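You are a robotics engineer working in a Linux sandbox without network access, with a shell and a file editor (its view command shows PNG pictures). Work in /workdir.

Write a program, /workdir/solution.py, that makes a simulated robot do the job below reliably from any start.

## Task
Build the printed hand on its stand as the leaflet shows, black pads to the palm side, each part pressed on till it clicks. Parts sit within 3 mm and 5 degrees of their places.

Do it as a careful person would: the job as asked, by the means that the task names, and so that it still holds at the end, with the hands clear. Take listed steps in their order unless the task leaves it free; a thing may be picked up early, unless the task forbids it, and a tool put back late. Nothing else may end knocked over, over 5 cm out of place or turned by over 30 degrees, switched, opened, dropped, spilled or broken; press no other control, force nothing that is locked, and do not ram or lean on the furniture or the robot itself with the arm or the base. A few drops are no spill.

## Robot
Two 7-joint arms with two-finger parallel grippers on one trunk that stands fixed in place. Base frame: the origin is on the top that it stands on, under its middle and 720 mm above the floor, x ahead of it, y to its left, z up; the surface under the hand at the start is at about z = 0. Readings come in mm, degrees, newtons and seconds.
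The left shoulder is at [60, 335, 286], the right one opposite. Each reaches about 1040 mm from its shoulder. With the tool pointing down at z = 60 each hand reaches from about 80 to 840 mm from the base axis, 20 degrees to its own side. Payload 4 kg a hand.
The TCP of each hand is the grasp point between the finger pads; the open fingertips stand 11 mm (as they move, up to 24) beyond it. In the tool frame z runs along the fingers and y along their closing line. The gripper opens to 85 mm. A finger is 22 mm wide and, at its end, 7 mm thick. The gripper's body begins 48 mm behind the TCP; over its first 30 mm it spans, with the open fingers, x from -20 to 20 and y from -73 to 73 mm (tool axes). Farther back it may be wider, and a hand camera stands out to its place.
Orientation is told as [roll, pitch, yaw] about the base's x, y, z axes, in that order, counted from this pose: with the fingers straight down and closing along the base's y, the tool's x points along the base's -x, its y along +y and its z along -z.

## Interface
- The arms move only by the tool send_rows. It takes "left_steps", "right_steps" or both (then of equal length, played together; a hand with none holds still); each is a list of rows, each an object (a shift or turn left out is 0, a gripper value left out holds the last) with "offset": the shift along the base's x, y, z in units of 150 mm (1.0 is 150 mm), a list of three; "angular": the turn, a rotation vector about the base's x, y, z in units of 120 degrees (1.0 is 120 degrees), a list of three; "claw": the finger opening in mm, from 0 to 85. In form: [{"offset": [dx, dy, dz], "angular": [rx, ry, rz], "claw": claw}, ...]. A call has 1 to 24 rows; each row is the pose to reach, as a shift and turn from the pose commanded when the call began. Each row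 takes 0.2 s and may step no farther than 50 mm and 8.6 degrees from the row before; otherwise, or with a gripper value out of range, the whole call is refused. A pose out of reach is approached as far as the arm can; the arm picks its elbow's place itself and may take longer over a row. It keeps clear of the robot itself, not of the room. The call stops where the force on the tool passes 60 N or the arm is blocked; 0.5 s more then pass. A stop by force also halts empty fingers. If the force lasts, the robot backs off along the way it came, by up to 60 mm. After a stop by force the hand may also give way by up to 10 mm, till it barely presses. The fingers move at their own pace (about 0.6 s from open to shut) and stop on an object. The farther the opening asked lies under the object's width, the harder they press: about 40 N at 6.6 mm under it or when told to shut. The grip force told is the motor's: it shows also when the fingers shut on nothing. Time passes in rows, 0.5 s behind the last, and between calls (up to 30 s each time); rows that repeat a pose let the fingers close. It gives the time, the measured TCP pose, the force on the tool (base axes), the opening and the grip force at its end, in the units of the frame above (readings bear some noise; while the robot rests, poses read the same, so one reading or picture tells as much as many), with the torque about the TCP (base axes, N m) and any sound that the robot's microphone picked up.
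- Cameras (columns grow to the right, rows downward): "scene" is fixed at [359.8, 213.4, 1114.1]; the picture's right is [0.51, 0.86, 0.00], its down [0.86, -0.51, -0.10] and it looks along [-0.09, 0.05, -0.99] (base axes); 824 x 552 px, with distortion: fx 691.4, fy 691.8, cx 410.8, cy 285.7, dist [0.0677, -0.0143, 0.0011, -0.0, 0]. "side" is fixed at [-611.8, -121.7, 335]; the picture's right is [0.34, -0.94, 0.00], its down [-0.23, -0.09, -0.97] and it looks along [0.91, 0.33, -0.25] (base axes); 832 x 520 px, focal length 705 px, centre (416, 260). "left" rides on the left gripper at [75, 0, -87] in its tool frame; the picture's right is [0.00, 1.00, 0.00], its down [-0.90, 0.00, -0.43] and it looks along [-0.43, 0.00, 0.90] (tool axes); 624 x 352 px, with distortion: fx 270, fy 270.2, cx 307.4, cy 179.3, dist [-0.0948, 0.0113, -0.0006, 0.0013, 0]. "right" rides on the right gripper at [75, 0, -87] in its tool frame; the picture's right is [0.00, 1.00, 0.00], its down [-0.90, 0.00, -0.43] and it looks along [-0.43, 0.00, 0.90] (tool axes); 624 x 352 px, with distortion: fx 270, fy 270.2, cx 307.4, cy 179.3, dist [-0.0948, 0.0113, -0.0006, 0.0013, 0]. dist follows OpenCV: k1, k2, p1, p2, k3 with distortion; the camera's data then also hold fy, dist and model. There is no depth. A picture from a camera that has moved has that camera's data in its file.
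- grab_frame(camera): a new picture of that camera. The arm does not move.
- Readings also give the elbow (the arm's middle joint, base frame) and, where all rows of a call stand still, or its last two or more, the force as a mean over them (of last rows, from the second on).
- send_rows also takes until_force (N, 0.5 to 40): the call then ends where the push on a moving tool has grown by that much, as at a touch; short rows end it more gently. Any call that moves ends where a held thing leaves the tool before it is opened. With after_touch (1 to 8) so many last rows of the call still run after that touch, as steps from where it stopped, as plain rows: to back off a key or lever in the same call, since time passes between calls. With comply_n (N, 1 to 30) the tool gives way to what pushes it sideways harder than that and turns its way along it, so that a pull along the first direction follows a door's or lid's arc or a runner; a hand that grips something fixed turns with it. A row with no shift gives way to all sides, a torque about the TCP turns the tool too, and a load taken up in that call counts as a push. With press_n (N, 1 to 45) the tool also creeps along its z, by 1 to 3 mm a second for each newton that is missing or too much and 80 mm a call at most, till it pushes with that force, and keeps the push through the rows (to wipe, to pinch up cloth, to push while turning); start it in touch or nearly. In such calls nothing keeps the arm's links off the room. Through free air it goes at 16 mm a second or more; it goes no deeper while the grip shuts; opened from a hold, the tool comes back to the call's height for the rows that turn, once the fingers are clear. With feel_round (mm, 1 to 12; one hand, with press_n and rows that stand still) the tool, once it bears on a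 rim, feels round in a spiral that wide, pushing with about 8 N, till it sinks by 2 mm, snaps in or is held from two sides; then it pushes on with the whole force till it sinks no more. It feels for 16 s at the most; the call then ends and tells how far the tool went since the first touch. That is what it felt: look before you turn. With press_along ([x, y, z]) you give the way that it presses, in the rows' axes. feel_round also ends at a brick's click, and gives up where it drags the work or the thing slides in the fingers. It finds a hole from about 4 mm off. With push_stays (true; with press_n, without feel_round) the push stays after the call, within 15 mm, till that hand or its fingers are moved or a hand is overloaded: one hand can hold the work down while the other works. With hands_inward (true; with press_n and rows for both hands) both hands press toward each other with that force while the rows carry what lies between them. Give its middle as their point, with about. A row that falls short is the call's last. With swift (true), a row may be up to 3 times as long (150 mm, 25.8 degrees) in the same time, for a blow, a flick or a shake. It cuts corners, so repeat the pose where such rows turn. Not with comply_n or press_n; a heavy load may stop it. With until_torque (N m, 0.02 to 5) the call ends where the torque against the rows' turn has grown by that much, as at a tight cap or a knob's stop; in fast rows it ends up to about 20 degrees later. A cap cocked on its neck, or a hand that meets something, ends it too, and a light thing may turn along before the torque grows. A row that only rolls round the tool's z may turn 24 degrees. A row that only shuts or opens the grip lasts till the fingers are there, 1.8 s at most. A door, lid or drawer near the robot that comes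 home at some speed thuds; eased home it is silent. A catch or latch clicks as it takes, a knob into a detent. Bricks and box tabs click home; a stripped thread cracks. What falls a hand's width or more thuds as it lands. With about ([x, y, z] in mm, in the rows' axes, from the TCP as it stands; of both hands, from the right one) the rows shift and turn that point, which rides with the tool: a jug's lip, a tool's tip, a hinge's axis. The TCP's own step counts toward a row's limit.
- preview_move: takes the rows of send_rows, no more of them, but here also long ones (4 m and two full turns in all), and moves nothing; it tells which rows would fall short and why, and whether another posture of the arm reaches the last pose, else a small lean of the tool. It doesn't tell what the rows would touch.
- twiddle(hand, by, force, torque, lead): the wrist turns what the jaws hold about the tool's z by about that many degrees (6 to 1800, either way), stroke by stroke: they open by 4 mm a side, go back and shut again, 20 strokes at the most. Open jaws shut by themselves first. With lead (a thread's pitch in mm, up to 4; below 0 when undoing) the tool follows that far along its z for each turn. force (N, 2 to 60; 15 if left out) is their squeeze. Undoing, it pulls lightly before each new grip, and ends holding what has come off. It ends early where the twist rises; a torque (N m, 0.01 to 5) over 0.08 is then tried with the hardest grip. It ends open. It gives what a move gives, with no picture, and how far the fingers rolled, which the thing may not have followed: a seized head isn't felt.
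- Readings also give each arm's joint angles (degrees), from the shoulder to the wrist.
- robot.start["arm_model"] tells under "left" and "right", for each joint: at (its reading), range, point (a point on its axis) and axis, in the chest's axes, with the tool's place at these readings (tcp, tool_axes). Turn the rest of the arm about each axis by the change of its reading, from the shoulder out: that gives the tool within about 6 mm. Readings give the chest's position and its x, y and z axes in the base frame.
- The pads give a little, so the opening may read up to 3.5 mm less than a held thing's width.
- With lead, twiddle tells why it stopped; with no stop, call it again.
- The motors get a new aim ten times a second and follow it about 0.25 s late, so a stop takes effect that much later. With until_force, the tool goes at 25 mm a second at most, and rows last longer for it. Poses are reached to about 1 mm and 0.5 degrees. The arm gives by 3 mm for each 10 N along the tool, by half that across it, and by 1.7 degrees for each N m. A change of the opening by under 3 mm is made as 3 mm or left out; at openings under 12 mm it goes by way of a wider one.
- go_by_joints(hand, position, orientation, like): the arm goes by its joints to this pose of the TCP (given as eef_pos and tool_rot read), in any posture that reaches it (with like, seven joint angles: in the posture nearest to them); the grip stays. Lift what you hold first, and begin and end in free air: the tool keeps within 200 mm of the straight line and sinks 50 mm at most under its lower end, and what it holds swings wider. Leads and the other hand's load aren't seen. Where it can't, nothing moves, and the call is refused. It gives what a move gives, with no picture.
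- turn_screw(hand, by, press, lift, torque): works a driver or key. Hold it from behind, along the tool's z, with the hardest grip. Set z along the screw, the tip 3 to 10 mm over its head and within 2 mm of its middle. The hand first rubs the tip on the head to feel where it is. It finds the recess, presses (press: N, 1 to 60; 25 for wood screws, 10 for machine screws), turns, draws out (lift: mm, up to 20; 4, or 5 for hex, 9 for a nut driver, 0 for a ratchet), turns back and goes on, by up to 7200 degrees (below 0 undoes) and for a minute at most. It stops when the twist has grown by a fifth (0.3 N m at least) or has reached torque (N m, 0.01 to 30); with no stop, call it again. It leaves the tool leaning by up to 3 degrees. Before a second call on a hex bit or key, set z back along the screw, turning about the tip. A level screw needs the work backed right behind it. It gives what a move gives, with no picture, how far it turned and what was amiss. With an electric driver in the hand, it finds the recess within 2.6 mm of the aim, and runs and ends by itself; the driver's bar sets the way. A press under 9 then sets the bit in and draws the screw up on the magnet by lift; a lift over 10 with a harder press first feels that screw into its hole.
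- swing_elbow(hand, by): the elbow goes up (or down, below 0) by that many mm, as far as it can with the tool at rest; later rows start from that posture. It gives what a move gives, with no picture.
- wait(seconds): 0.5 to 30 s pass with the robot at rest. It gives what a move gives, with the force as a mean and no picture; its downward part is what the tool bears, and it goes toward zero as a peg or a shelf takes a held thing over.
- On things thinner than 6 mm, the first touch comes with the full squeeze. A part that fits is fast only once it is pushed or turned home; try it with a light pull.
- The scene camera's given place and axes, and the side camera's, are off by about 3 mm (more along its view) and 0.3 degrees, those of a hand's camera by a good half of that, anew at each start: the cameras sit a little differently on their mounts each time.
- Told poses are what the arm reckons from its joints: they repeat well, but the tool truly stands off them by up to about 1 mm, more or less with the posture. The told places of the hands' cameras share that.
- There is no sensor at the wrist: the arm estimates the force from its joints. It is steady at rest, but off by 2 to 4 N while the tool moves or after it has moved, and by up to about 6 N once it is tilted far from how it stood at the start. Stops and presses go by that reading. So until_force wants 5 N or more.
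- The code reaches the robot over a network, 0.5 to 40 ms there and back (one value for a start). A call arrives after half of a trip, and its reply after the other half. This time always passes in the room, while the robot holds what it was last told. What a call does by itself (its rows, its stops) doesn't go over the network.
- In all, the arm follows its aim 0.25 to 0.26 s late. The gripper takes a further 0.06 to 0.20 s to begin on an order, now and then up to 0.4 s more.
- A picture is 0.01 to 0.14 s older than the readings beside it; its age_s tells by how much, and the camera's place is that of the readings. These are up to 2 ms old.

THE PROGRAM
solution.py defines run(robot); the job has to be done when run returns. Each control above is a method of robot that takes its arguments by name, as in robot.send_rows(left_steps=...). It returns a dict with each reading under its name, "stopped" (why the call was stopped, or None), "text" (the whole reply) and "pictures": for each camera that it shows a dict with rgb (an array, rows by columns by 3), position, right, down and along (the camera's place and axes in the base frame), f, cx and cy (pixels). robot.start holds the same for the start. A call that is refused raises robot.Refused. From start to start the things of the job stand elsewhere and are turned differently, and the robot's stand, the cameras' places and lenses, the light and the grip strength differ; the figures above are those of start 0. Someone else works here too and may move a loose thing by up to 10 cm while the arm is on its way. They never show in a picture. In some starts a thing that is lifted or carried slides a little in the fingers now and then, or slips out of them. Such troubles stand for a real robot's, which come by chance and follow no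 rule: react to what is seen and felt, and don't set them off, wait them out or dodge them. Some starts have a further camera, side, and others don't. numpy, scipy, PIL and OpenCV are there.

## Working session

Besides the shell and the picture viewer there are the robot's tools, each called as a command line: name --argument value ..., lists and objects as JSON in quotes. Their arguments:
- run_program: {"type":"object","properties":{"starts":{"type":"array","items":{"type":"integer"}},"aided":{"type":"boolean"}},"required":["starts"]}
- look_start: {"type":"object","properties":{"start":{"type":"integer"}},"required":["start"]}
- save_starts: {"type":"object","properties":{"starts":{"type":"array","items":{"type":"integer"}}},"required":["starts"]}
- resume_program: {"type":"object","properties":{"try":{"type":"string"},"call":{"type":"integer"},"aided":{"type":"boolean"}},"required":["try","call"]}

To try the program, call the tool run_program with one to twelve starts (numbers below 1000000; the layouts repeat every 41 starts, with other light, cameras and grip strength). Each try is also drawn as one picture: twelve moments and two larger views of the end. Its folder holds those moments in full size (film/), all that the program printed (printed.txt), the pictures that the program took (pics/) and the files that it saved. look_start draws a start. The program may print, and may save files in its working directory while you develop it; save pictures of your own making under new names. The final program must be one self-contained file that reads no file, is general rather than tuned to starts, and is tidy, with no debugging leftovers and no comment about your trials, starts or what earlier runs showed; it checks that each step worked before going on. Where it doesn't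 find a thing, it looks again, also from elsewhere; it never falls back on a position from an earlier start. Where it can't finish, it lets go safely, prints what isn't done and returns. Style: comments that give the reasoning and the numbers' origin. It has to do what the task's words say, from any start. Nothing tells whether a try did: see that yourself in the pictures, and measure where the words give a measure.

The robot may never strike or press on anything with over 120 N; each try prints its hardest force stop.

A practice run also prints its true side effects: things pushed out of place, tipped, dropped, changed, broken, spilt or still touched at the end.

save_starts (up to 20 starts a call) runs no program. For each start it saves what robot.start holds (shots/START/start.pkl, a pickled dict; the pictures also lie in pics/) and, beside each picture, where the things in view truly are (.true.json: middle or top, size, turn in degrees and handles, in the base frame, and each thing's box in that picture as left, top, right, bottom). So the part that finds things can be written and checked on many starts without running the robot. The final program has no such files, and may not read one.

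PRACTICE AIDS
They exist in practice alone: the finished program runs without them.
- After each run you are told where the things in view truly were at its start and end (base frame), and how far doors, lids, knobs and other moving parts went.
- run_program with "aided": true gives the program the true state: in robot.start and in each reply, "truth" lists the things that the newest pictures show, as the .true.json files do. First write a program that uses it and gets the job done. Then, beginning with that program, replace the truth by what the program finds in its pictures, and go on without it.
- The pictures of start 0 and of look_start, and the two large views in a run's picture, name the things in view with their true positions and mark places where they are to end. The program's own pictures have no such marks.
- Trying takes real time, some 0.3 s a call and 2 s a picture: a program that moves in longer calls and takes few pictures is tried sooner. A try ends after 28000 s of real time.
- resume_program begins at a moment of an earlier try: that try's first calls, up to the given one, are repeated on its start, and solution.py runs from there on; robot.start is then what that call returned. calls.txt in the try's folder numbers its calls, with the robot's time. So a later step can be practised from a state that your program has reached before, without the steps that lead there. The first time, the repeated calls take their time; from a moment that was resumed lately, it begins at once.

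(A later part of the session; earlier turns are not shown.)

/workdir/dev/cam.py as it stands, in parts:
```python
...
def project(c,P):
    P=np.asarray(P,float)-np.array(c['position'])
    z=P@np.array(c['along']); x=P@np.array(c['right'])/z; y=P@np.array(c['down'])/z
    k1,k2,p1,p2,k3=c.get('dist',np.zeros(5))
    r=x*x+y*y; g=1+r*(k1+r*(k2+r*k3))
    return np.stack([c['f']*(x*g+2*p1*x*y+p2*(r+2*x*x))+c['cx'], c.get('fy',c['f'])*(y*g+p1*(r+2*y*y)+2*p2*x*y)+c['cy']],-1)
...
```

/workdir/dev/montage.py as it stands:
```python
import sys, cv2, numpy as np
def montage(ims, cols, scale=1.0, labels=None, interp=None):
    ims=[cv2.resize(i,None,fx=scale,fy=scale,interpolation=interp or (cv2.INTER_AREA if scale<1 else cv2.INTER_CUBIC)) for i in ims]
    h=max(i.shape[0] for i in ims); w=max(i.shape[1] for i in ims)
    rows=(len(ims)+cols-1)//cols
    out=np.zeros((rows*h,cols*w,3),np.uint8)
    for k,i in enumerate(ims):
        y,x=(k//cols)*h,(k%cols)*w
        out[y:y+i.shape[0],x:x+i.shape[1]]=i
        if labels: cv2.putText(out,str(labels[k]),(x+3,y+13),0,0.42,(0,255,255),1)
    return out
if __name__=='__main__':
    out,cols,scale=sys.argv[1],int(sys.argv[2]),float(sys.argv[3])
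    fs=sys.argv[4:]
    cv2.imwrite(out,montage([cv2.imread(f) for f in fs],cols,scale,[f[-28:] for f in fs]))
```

View /workdir/start0/pics/000_scene.png

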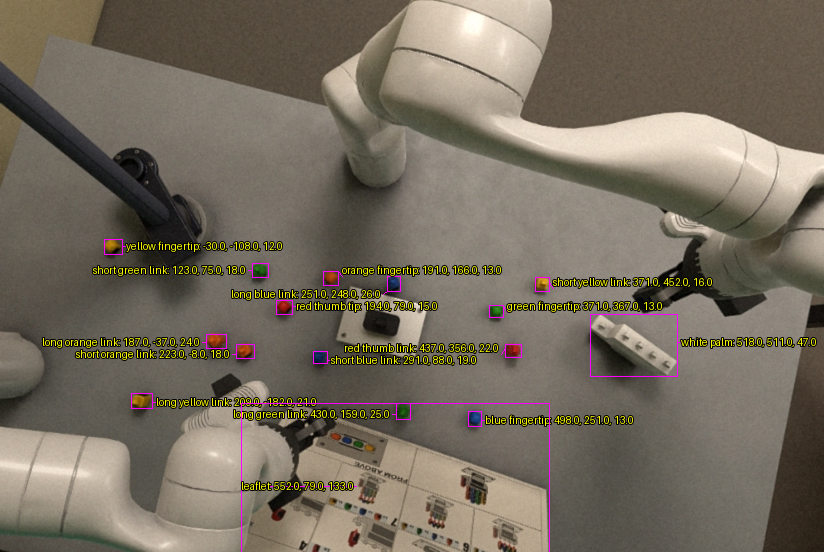

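```bash
cd /workdir && ls runs && python -c "
import pickle,glob
for f in sorted(glob.glob('runs/*/log.pkl')):
    L=pickle.load(open(f,'rb')); print(f,len(L),[(l[0],l[1][0]) for l in L])
" | cut -c1-900; python dev/lay.py | tail -18
```

```text
004_start2
005_start2
006_start0
007_start0
008_start6
009_start40
010_start40
011_start2
012_start12
012_start16
012_start4
012_start40
012_start6
012_start8
013_start6
runs/004_start2/log.pkl 8 [('leaf', 'l'), ('leaf', 'l'), ('leaf', 'l'), ('leaf', 'l'), ('leaf', 'l'), ('leaf', 'l'), ('leaf', 'l'), ('leaf', 'l')]
runs/005_start2/log.pkl 20 [('white palm', 'l'), ('white palm', 'l'), ('white palm', 'l'), ('white palm', 'l'), ('white palm', 'l'), ('red thumb link', 'l'), ('red thumb link', 'l'), ('red thumb link', 'l'), ('red thumb link', 'l'), ('red thumb link', 'l'), ('green fingertip', 'l'), ('green fingertip', 'l'), ('green fingertip', 'l'), ('green fingertip', 'l'), ('green fingertip', 'l'), ('stand', 'l'), ('stand', 'l'), ('stand', 'l'), ('stand', 'l'), ('stand', 'l')]
runs/006_start0/log.pkl 10 [('s', 's'), ('s', 's'), ('s', 's'), ('claw85', 'l'), ('claw60', 'l'), ('claw40', 'l'), ('claw30', 'l'), ('claw19', 'l'), ('claw0', 'l'), ('s', 's')]
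runs/007_start0/log.pkl 21 [('white palm', 'l'), ('white palm', 'l'), ('white palm', 'l'), ('white palm front', 'r'), ('white palm diag', 'r'), ('white palm side', 'r'), ('white palm below', 'r'), ('red thumb link', 'l'), ('red thumb link', 'l'), ('red thumb link', 'l'), ('red thumb link front', 'r'), ('red thumb link diag', 'r'), ('red thumb link side', 'r'), ('red thumb link below', 'r'), ('green fingertip', 'l'), ('green fingertip', 'l'), ('green fingertip', 'l'), ('green fingertip front', 'r'), ('green fingertip diag', 'r'), ('green fingertip side', 'r'), ('green fingertip below', 'r')]
runs/008_start6/log.pkl 0 []
runs/009_start40/log.pkl 0 []
runs/010_start40/log.pkl 16 [('white palm', 'l'), ('white palm', 'l'), ('white palm', 'l'), ('white palm front', 'r'), ('white palm front', 'r'), ('white palm side', 'r'), ('white palm back', 'r'), ('white palm below', 'r'), ('long green link', 'l'), ('long green link', 'l'), ('long green link', 'l'), ('long green link below', 'r'), ('long green link low', 'l'), ('long green link low', 'l'), ('long green link low', 'l'), ('long green link low', 'l')]
runs/011_start2/log.pkl 22 [('white palm', 's'), ('white palm', 'l'), ('white palm', 'l'), ('white palm', 'l'), ('white palm', 'l'), ('white palm', 'l'), ('white palm', 'l'), ('red thumb link', 's'), ('red thumb link', 'l'), ('red thumb link', 'l'), ('red thumb link', 'l'), ('red thumb link', 'l'), ('red thumb link', 'l'), ('red thumb link', 'l'), ('red thumb tip', 's'), ('red thumb tip', 'l'), ('red thumb tip', 'l'), ('red thumb tip', 'l'), ('red thumb tip', 'l'), ('red thumb tip', 'l'), ('red thumb tip', 'l'), ('long orange link', 's')]
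runs/012_start12/log.pkl 12 [('long blue link', 's'), ('long blue link', 'r'), ('short yellow link', 's'), ('short yellow link', 'r'), ('short green link', 's'), ('short green link', 'r'), ('short blue link', 's'), ('short blue link', 'r'), ('red thumb tip', 's'), ('red thumb tip', 'r'), ('yellow fingertip', 's'), ('yellow fingertip', 'r')]
runs/012_start16/log.pkl 12 [('long green link', 's'), ('long green link', 'l'), ('red thumb link', 's'), ('red thumb link', 'l'), ('blue fingertip', 's'), ('blue fingertip', 'l'), ('orange fingertip', 's'), ('orange fingertip', 'l'), ('long green link', 's'), ('long green link', 'l'), ('red thumb link', 's'), ('red thumb link', 'l')]
runs/012_start4/log.pkl 12 [('long yellow link', 's'), ('long yellow link', 'r'), ('long orange link', 's'), ('long orange link', 'r'), ('short blue link', 's'), ('short blue link', 'r'), ('short orange link', 's'), ('short orange link', 'r'), ('red thumb tip', 's'), ('red thumb tip', 'r'), ('yellow fingertip', 's'), ('yellow fingertip', 'r')]
runs/012_start40/log.pkl 11 [('white palm', 's'), ('white palm', 'l'), ('red thumb link', 's'), ('red thumb link', 'l'), ('short green link', 's'), ('short green link', 'l'), ('white palm', 's'), ('white palm', 'l'), ('red thumb link', 's'), ('red thumb link', 'l'), ('short green link', 's')]
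runs/012_start6/log.pkl 12 [('short green link', 's'), ('short green link', 'l'), ('green fingertip', 's'), ('green fingertip', 'l'), ('blue fingertip', 's'), ('blue fingertip', 'l'), ('orange fingertip', 's'), ('orange fingertip', 'l'), ('short green link', 's'), ('short green link', 'l'), ('green fingertip', 's'), ('green fingertip', 'l')]
runs/012_start8/log.pkl 12 [('white palm', 's'), ('white palm', 'l'), ('long green link', 's'), ('long green link', 'l'), ('red thumb link', 's'), ('red thumb link', 'l'), ('short orange link', 's'), ('short orange link', 'l'), ('red thumb tip', 's'), ('red thumb tip', 'l'), ('yellow fingertip', 's'), ('yellow fingertip', 'l')]
runs/013_start6/log.pkl 12 [('g', 'r'), ('g', 'r'), ('g', 'r'), ('g', 'r'), ('g', 'r'), ('g', 'r'), ('wall', 'r'), ('wall', 'r'), ('wall', 'r'), ('wall', 'r'), ('wall', 'r'), ('wall', 'r')]
42 16 ['scene', 'right', 'left', 'side'] [(552, 824), (352, 624)] 270 270 592 [828. 766. 780.] [578.0, 94.0, 133.0] -154.0 349.0 331.8
82 16 ['scene', 'right', 'left', 'side'] [(552, 824), (352, 624)] 270 270 567 [ 330.  238. 1118.] [552.0, 79.0, 133.0] -139.0 271.2 359.5
white palm {(122.0, 26.0, 94.0, 0)}
long yellow link {(19.0, 19.0, 41.0, 0)}
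long green link {(19.0, 19.0, 49.0, 0)}
long blue link {(19.0, 19.0, 52.0, 0)}
long orange link {(19.0, 19.0, 48.0, 0)}
red thumb link {(19.0, 19.0, 44.0, 0)}
short yellow link {(19.0, 19.0, 31.0, 0)}
short green link {(19.0, 19.0, 36.0, 0)}
short blue link {(19.0, 19.0, 38.0, 0)}
short orange link {(19.0, 19.0, 35.0, 0)}
red thumb tip {(19.0, 19.0, 29.0, 0)}
yellow fingertip {(19.0, 19.0, 23.0, 0)}
green fingertip {(19.0, 19.0, 25.0, 0)}
blue fingertip {(19.0, 19.0, 26.0, 0)}
orange fingertip {(19.0, 19.0, 25.0, 0)}
leaflet {(420.0, 193.0, 265.0, 0)}
```

View /workdir/v/lay1.png

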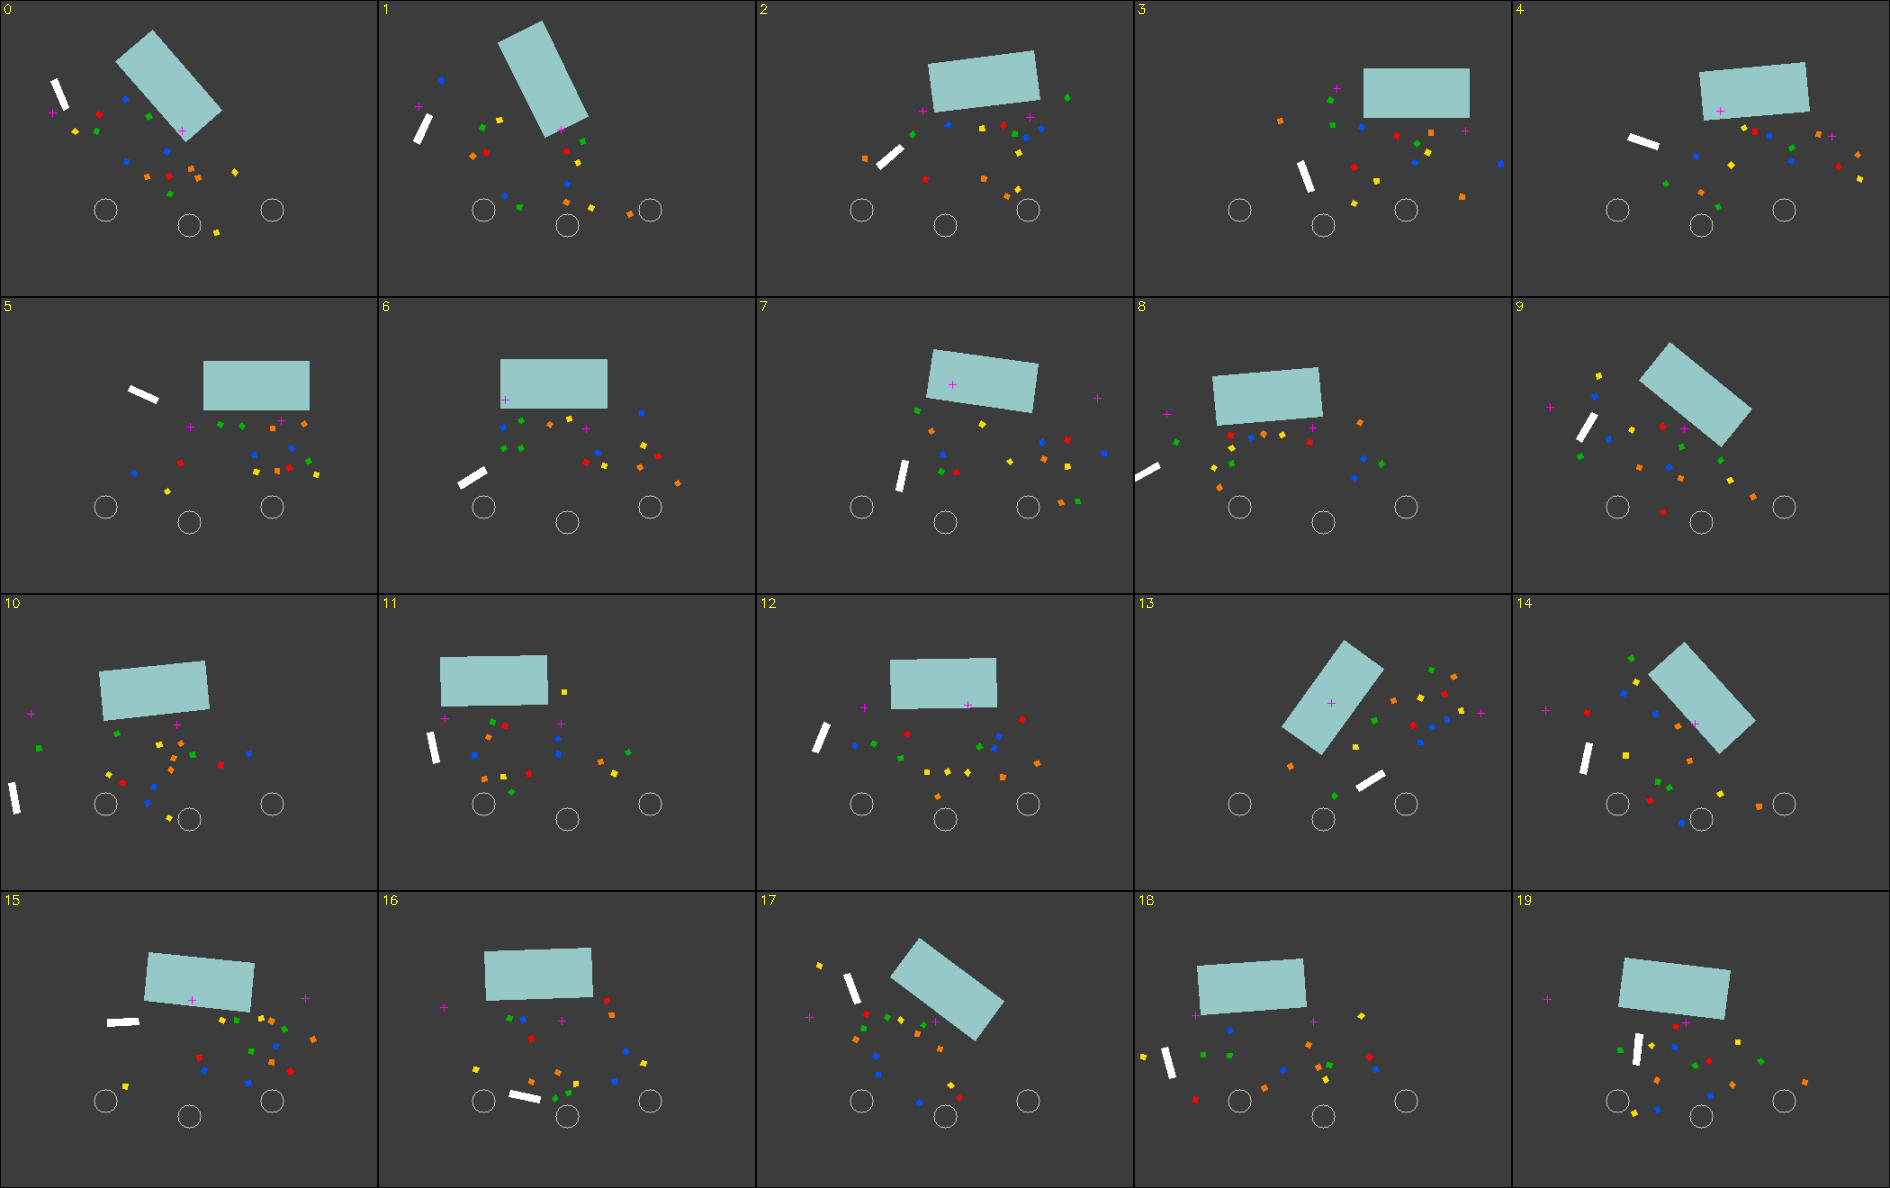

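```bash
cd /workdir && cat > dev/t10.py <<'E'
import sys; sys.path.insert(0,'dev')
from lay import *
ims=[]
for f,ks in [('runs/005_start2',[0,5,15,17]),('runs/011_start2',[2,4,8,9,11]),('runs/012_start12',[1,11]),('runs/012_start8',[7])]:
    L=pickle.load(open(f+'/log.pkl','rb'))
    for k in ks: ims.append(L[k][2]['pictures'][L[k][1]]['rgb'][::-1,::-1,::-1])
cv2.imwrite('v/m.png',montage(ims,3,0.9))
print({k:v for k,v in L[7][2]['pictures']['left'].items() if k!='rgb'})
E
python dev/t10.py
```

```text
{'position': array([414.8, 197.6, 187. ]), 'right': array([-0.5043, -0.8635, -0.0078]), 'down': array([-0.7804,  0.4519,  0.4321]), 'along': array([-0.3696,  0.224 , -0.9018]), 'f': 270.0, 'cx': 307.4, 'cy': 179.3, 'fy': 270.2, 'dist': array([-0.0948,  0.0113, -0.0006,  0.0013,  0.    ]), 'model': 'radial', 'age_s': 0.023}
```

View /workdir/v/m.png

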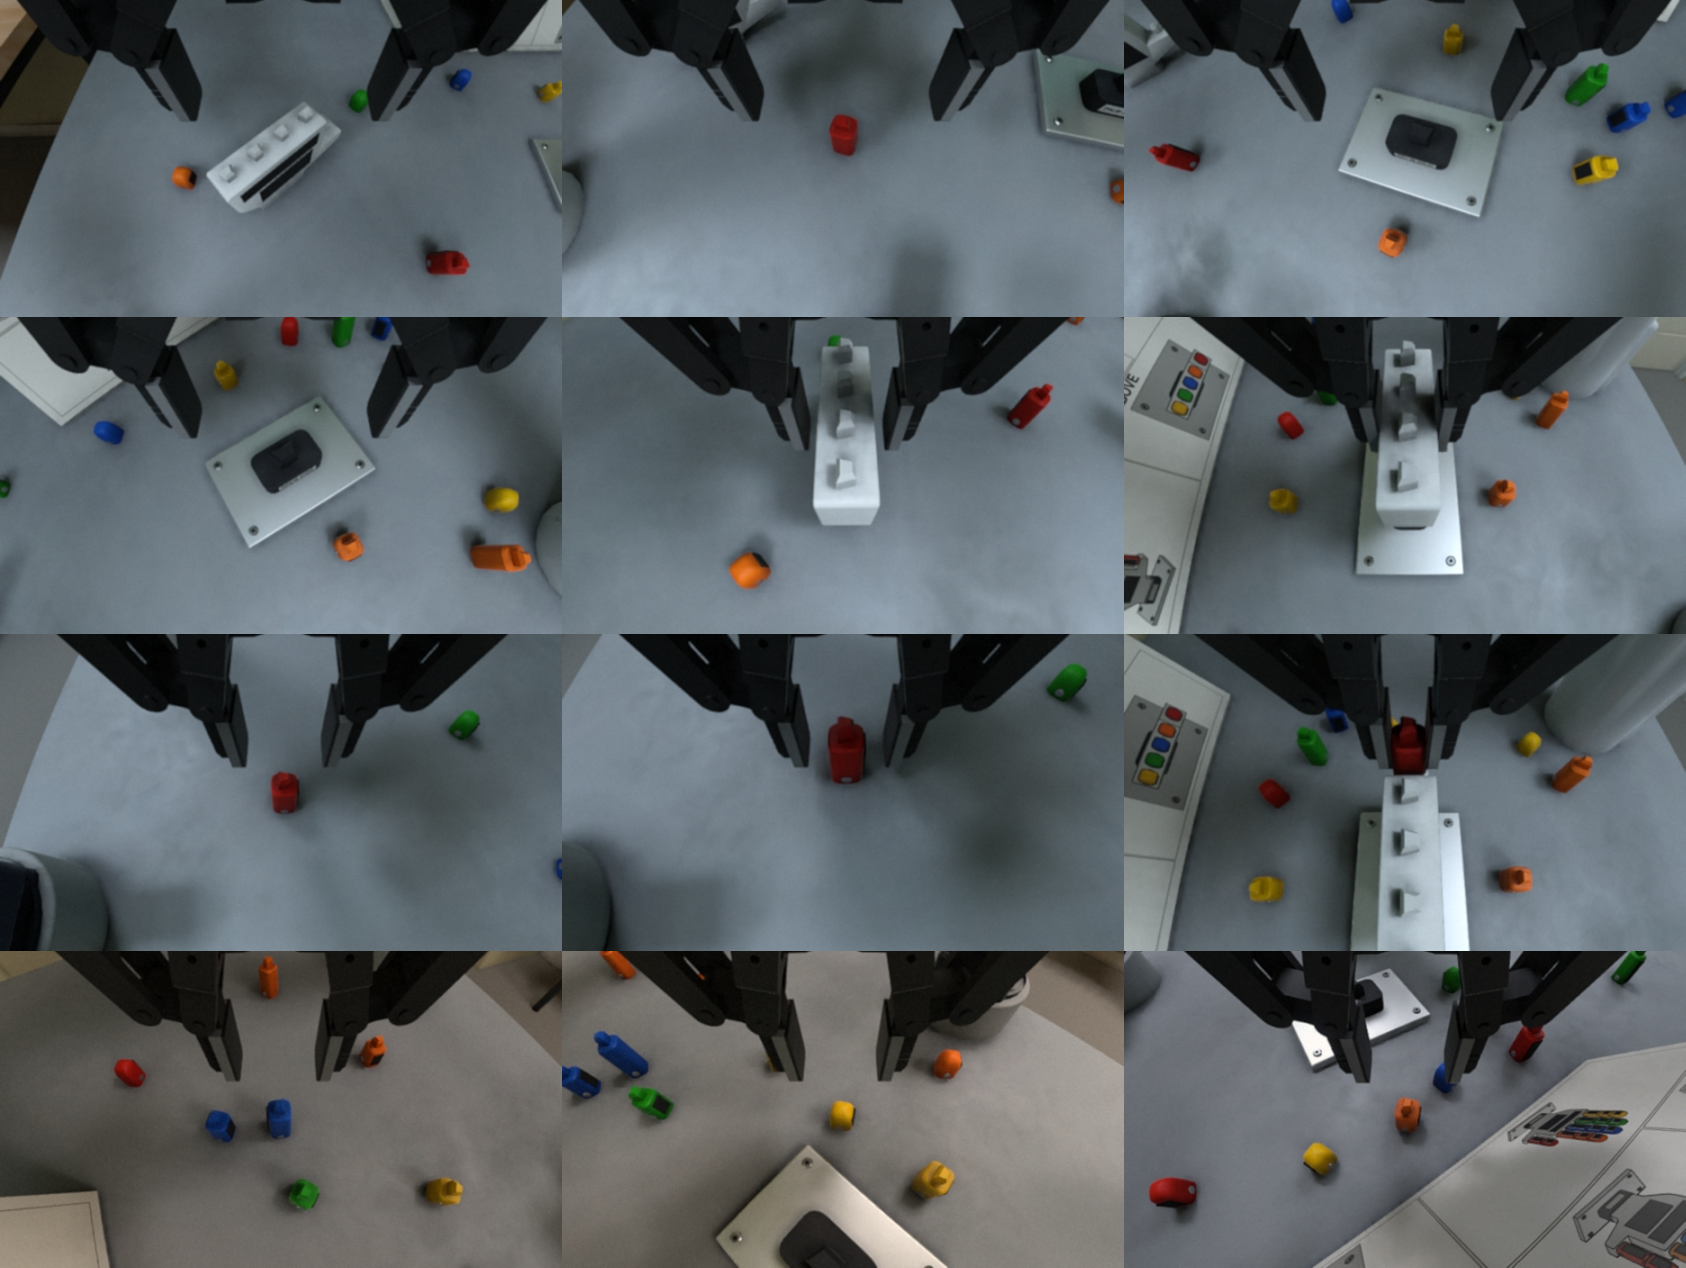

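```bash
cd /workdir && cat > dev/t11.py <<'E'
import sys; sys.path.insert(0,'dev')
from lay import *; from cam import *
from collections import defaultdict,Counter
H=defaultdict(list); M=Counter(); W=[]
for s in list(range(43))+[82]:
    st=pickle.load(open(f'shots/{s}/start.pkl','rb'))
    for cam in ('scene','left','right'):
        c=st['pictures'][cam]; M[cam,c.get('model'),c['rgb'].shape]+=1
        rgb=cv2.GaussianBlur(c['rgb'].astype(np.float32),(0,0),.7)
        v=rgb.mean(2); m=(v>40)&(v<230)
        wb=np.median(rgb[m]/v[m][:,None],0); W.append(wb)
        hsv=cv2.cvtColor(rgb/wb,cv2.COLOR_RGB2HSV)
        for t in json.load(open(f'shots/{s}/pics/000_{cam}.true.json'))['things']:
            col=[k for k in ('red','orange','yellow','green','blue') if k in t['name']]
            if not col: continue
            u,w=np.round(project(c,t['centre'])).astype(int)
            if not(5<u<rgb.shape[1]-5 and 5<w<rgb.shape[0]-5): continue
            p=hsv[w-3:w+4,u-3:u+4].reshape(-1,3); p=p[np.argsort(p[:,1]*p[:,2])[-20:]]
            p[:,0]=(p[:,0]+60)%360-60; q=np.median(p,0)
            if q[1]>.4 and q[2]>20: H[cam=='scene',col[0]].append([*q,q[1]*q[2]])
np.set_printoptions(suppress=True,precision=2,linewidth=170)
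print(M); print(np.percentile(W,[0,50,100],axis=0))
for k,v in sorted(H.items()): print(k,len(v),*np.percentile(v,[0,2,50,98,100],axis=0).T)
ims=[pickle.load(open(f'shots/{s}/start.pkl','rb'))['pictures']['scene']['rgb'][...,::-1] for s in range(1,41,2)]
cv2.imwrite('v/m.png',montage(ims,5,0.46,list(range(1,41,2))))
E
python dev/t11.py
```

```text
Counter({('scene', 'radial', (552, 824, 3)): 44, ('left', 'radial', (352, 624, 3)): 44, ('right', 'radial', (352, 624, 3)): 44})
[[0.9  0.99 0.88]
 [1.   1.02 0.98]
 [1.12 1.07 1.08]]
(False, 'blue') 97 [218.95 219.07 220.36 222.06 222.61] [0.69 0.72 0.8  0.88 0.88] [ 58.42  68.79 124.26 182.68 194.51] [ 45.17  52.21  99.52 146.7  154.53]
(False, 'green') 106 [112.92 113.72 115.35 117.15 118.3 ] [0.63 0.7  0.77 0.85 0.87] [ 53.    56.82 100.87 153.36 182.05] [ 42.37  47.5   78.38 116.17 133.95]
(False, 'orange') 68 [19.58 19.64 21.65 24.19 24.43] [0.67 0.82 0.88 0.93 0.95] [111.2  115.82 169.46 250.83 254.53] [102.54 106.58 150.27 212.29 213.81]
(False, 'red') 71 [1.32 1.92 2.83 3.78 4.06] [0.71 0.72 0.85 0.9  0.92] [ 50.82  84.28 132.02 202.51 224.35] [ 36.65  74.48 110.79 160.38 178.61]
(False, 'yellow') 84 [41.02 41.19 43.31 46.05 47.16] [0.81 0.86 0.91 0.97 0.98] [ 94.01 102.34 167.91 246.85 252.39] [ 86.71  90.48 151.74 220.7  237.36]
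(True, 'blue') 126 [219.11 219.42 220.7  222.6  223.03] [0.6  0.69 0.81 0.88 0.9 ] [ 73.48  79.15 119.39 174.   195.34] [ 56.3   60.88  94.59 134.65 151.91]
(True, 'green') 123 [110.69 113.61 115.73 118.33 119.74] [0.61 0.63 0.76 0.86 0.88] [ 31.01  40.48  91.38 137.64 151.16] [ 23.39  31.24  71.6   98.45 106.3 ]
(True, 'orange') 128 [17.17 18.82 21.54 23.42 24.2 ] [0.44 0.69 0.88 0.93 0.94] [ 64.52  86.78 153.2  218.49 233.38] [ 35.9   59.56 135.45 186.3  188.21]
(True, 'red') 87 [1.37 1.71 2.8  3.89 3.94] [0.69 0.72 0.84 0.91 0.92] [ 69.47  79.88 129.86 176.73 187.43] [ 50.85  66.23 108.94 143.55 153.95]
(True, 'yellow') 128 [38.18 41.04 43.73 45.85 46.26] [0.47 0.68 0.89 0.97 0.97] [ 54.3   91.46 157.64 210.54 223.72] [ 25.5   62.51 141.89 184.34 199.38]
```

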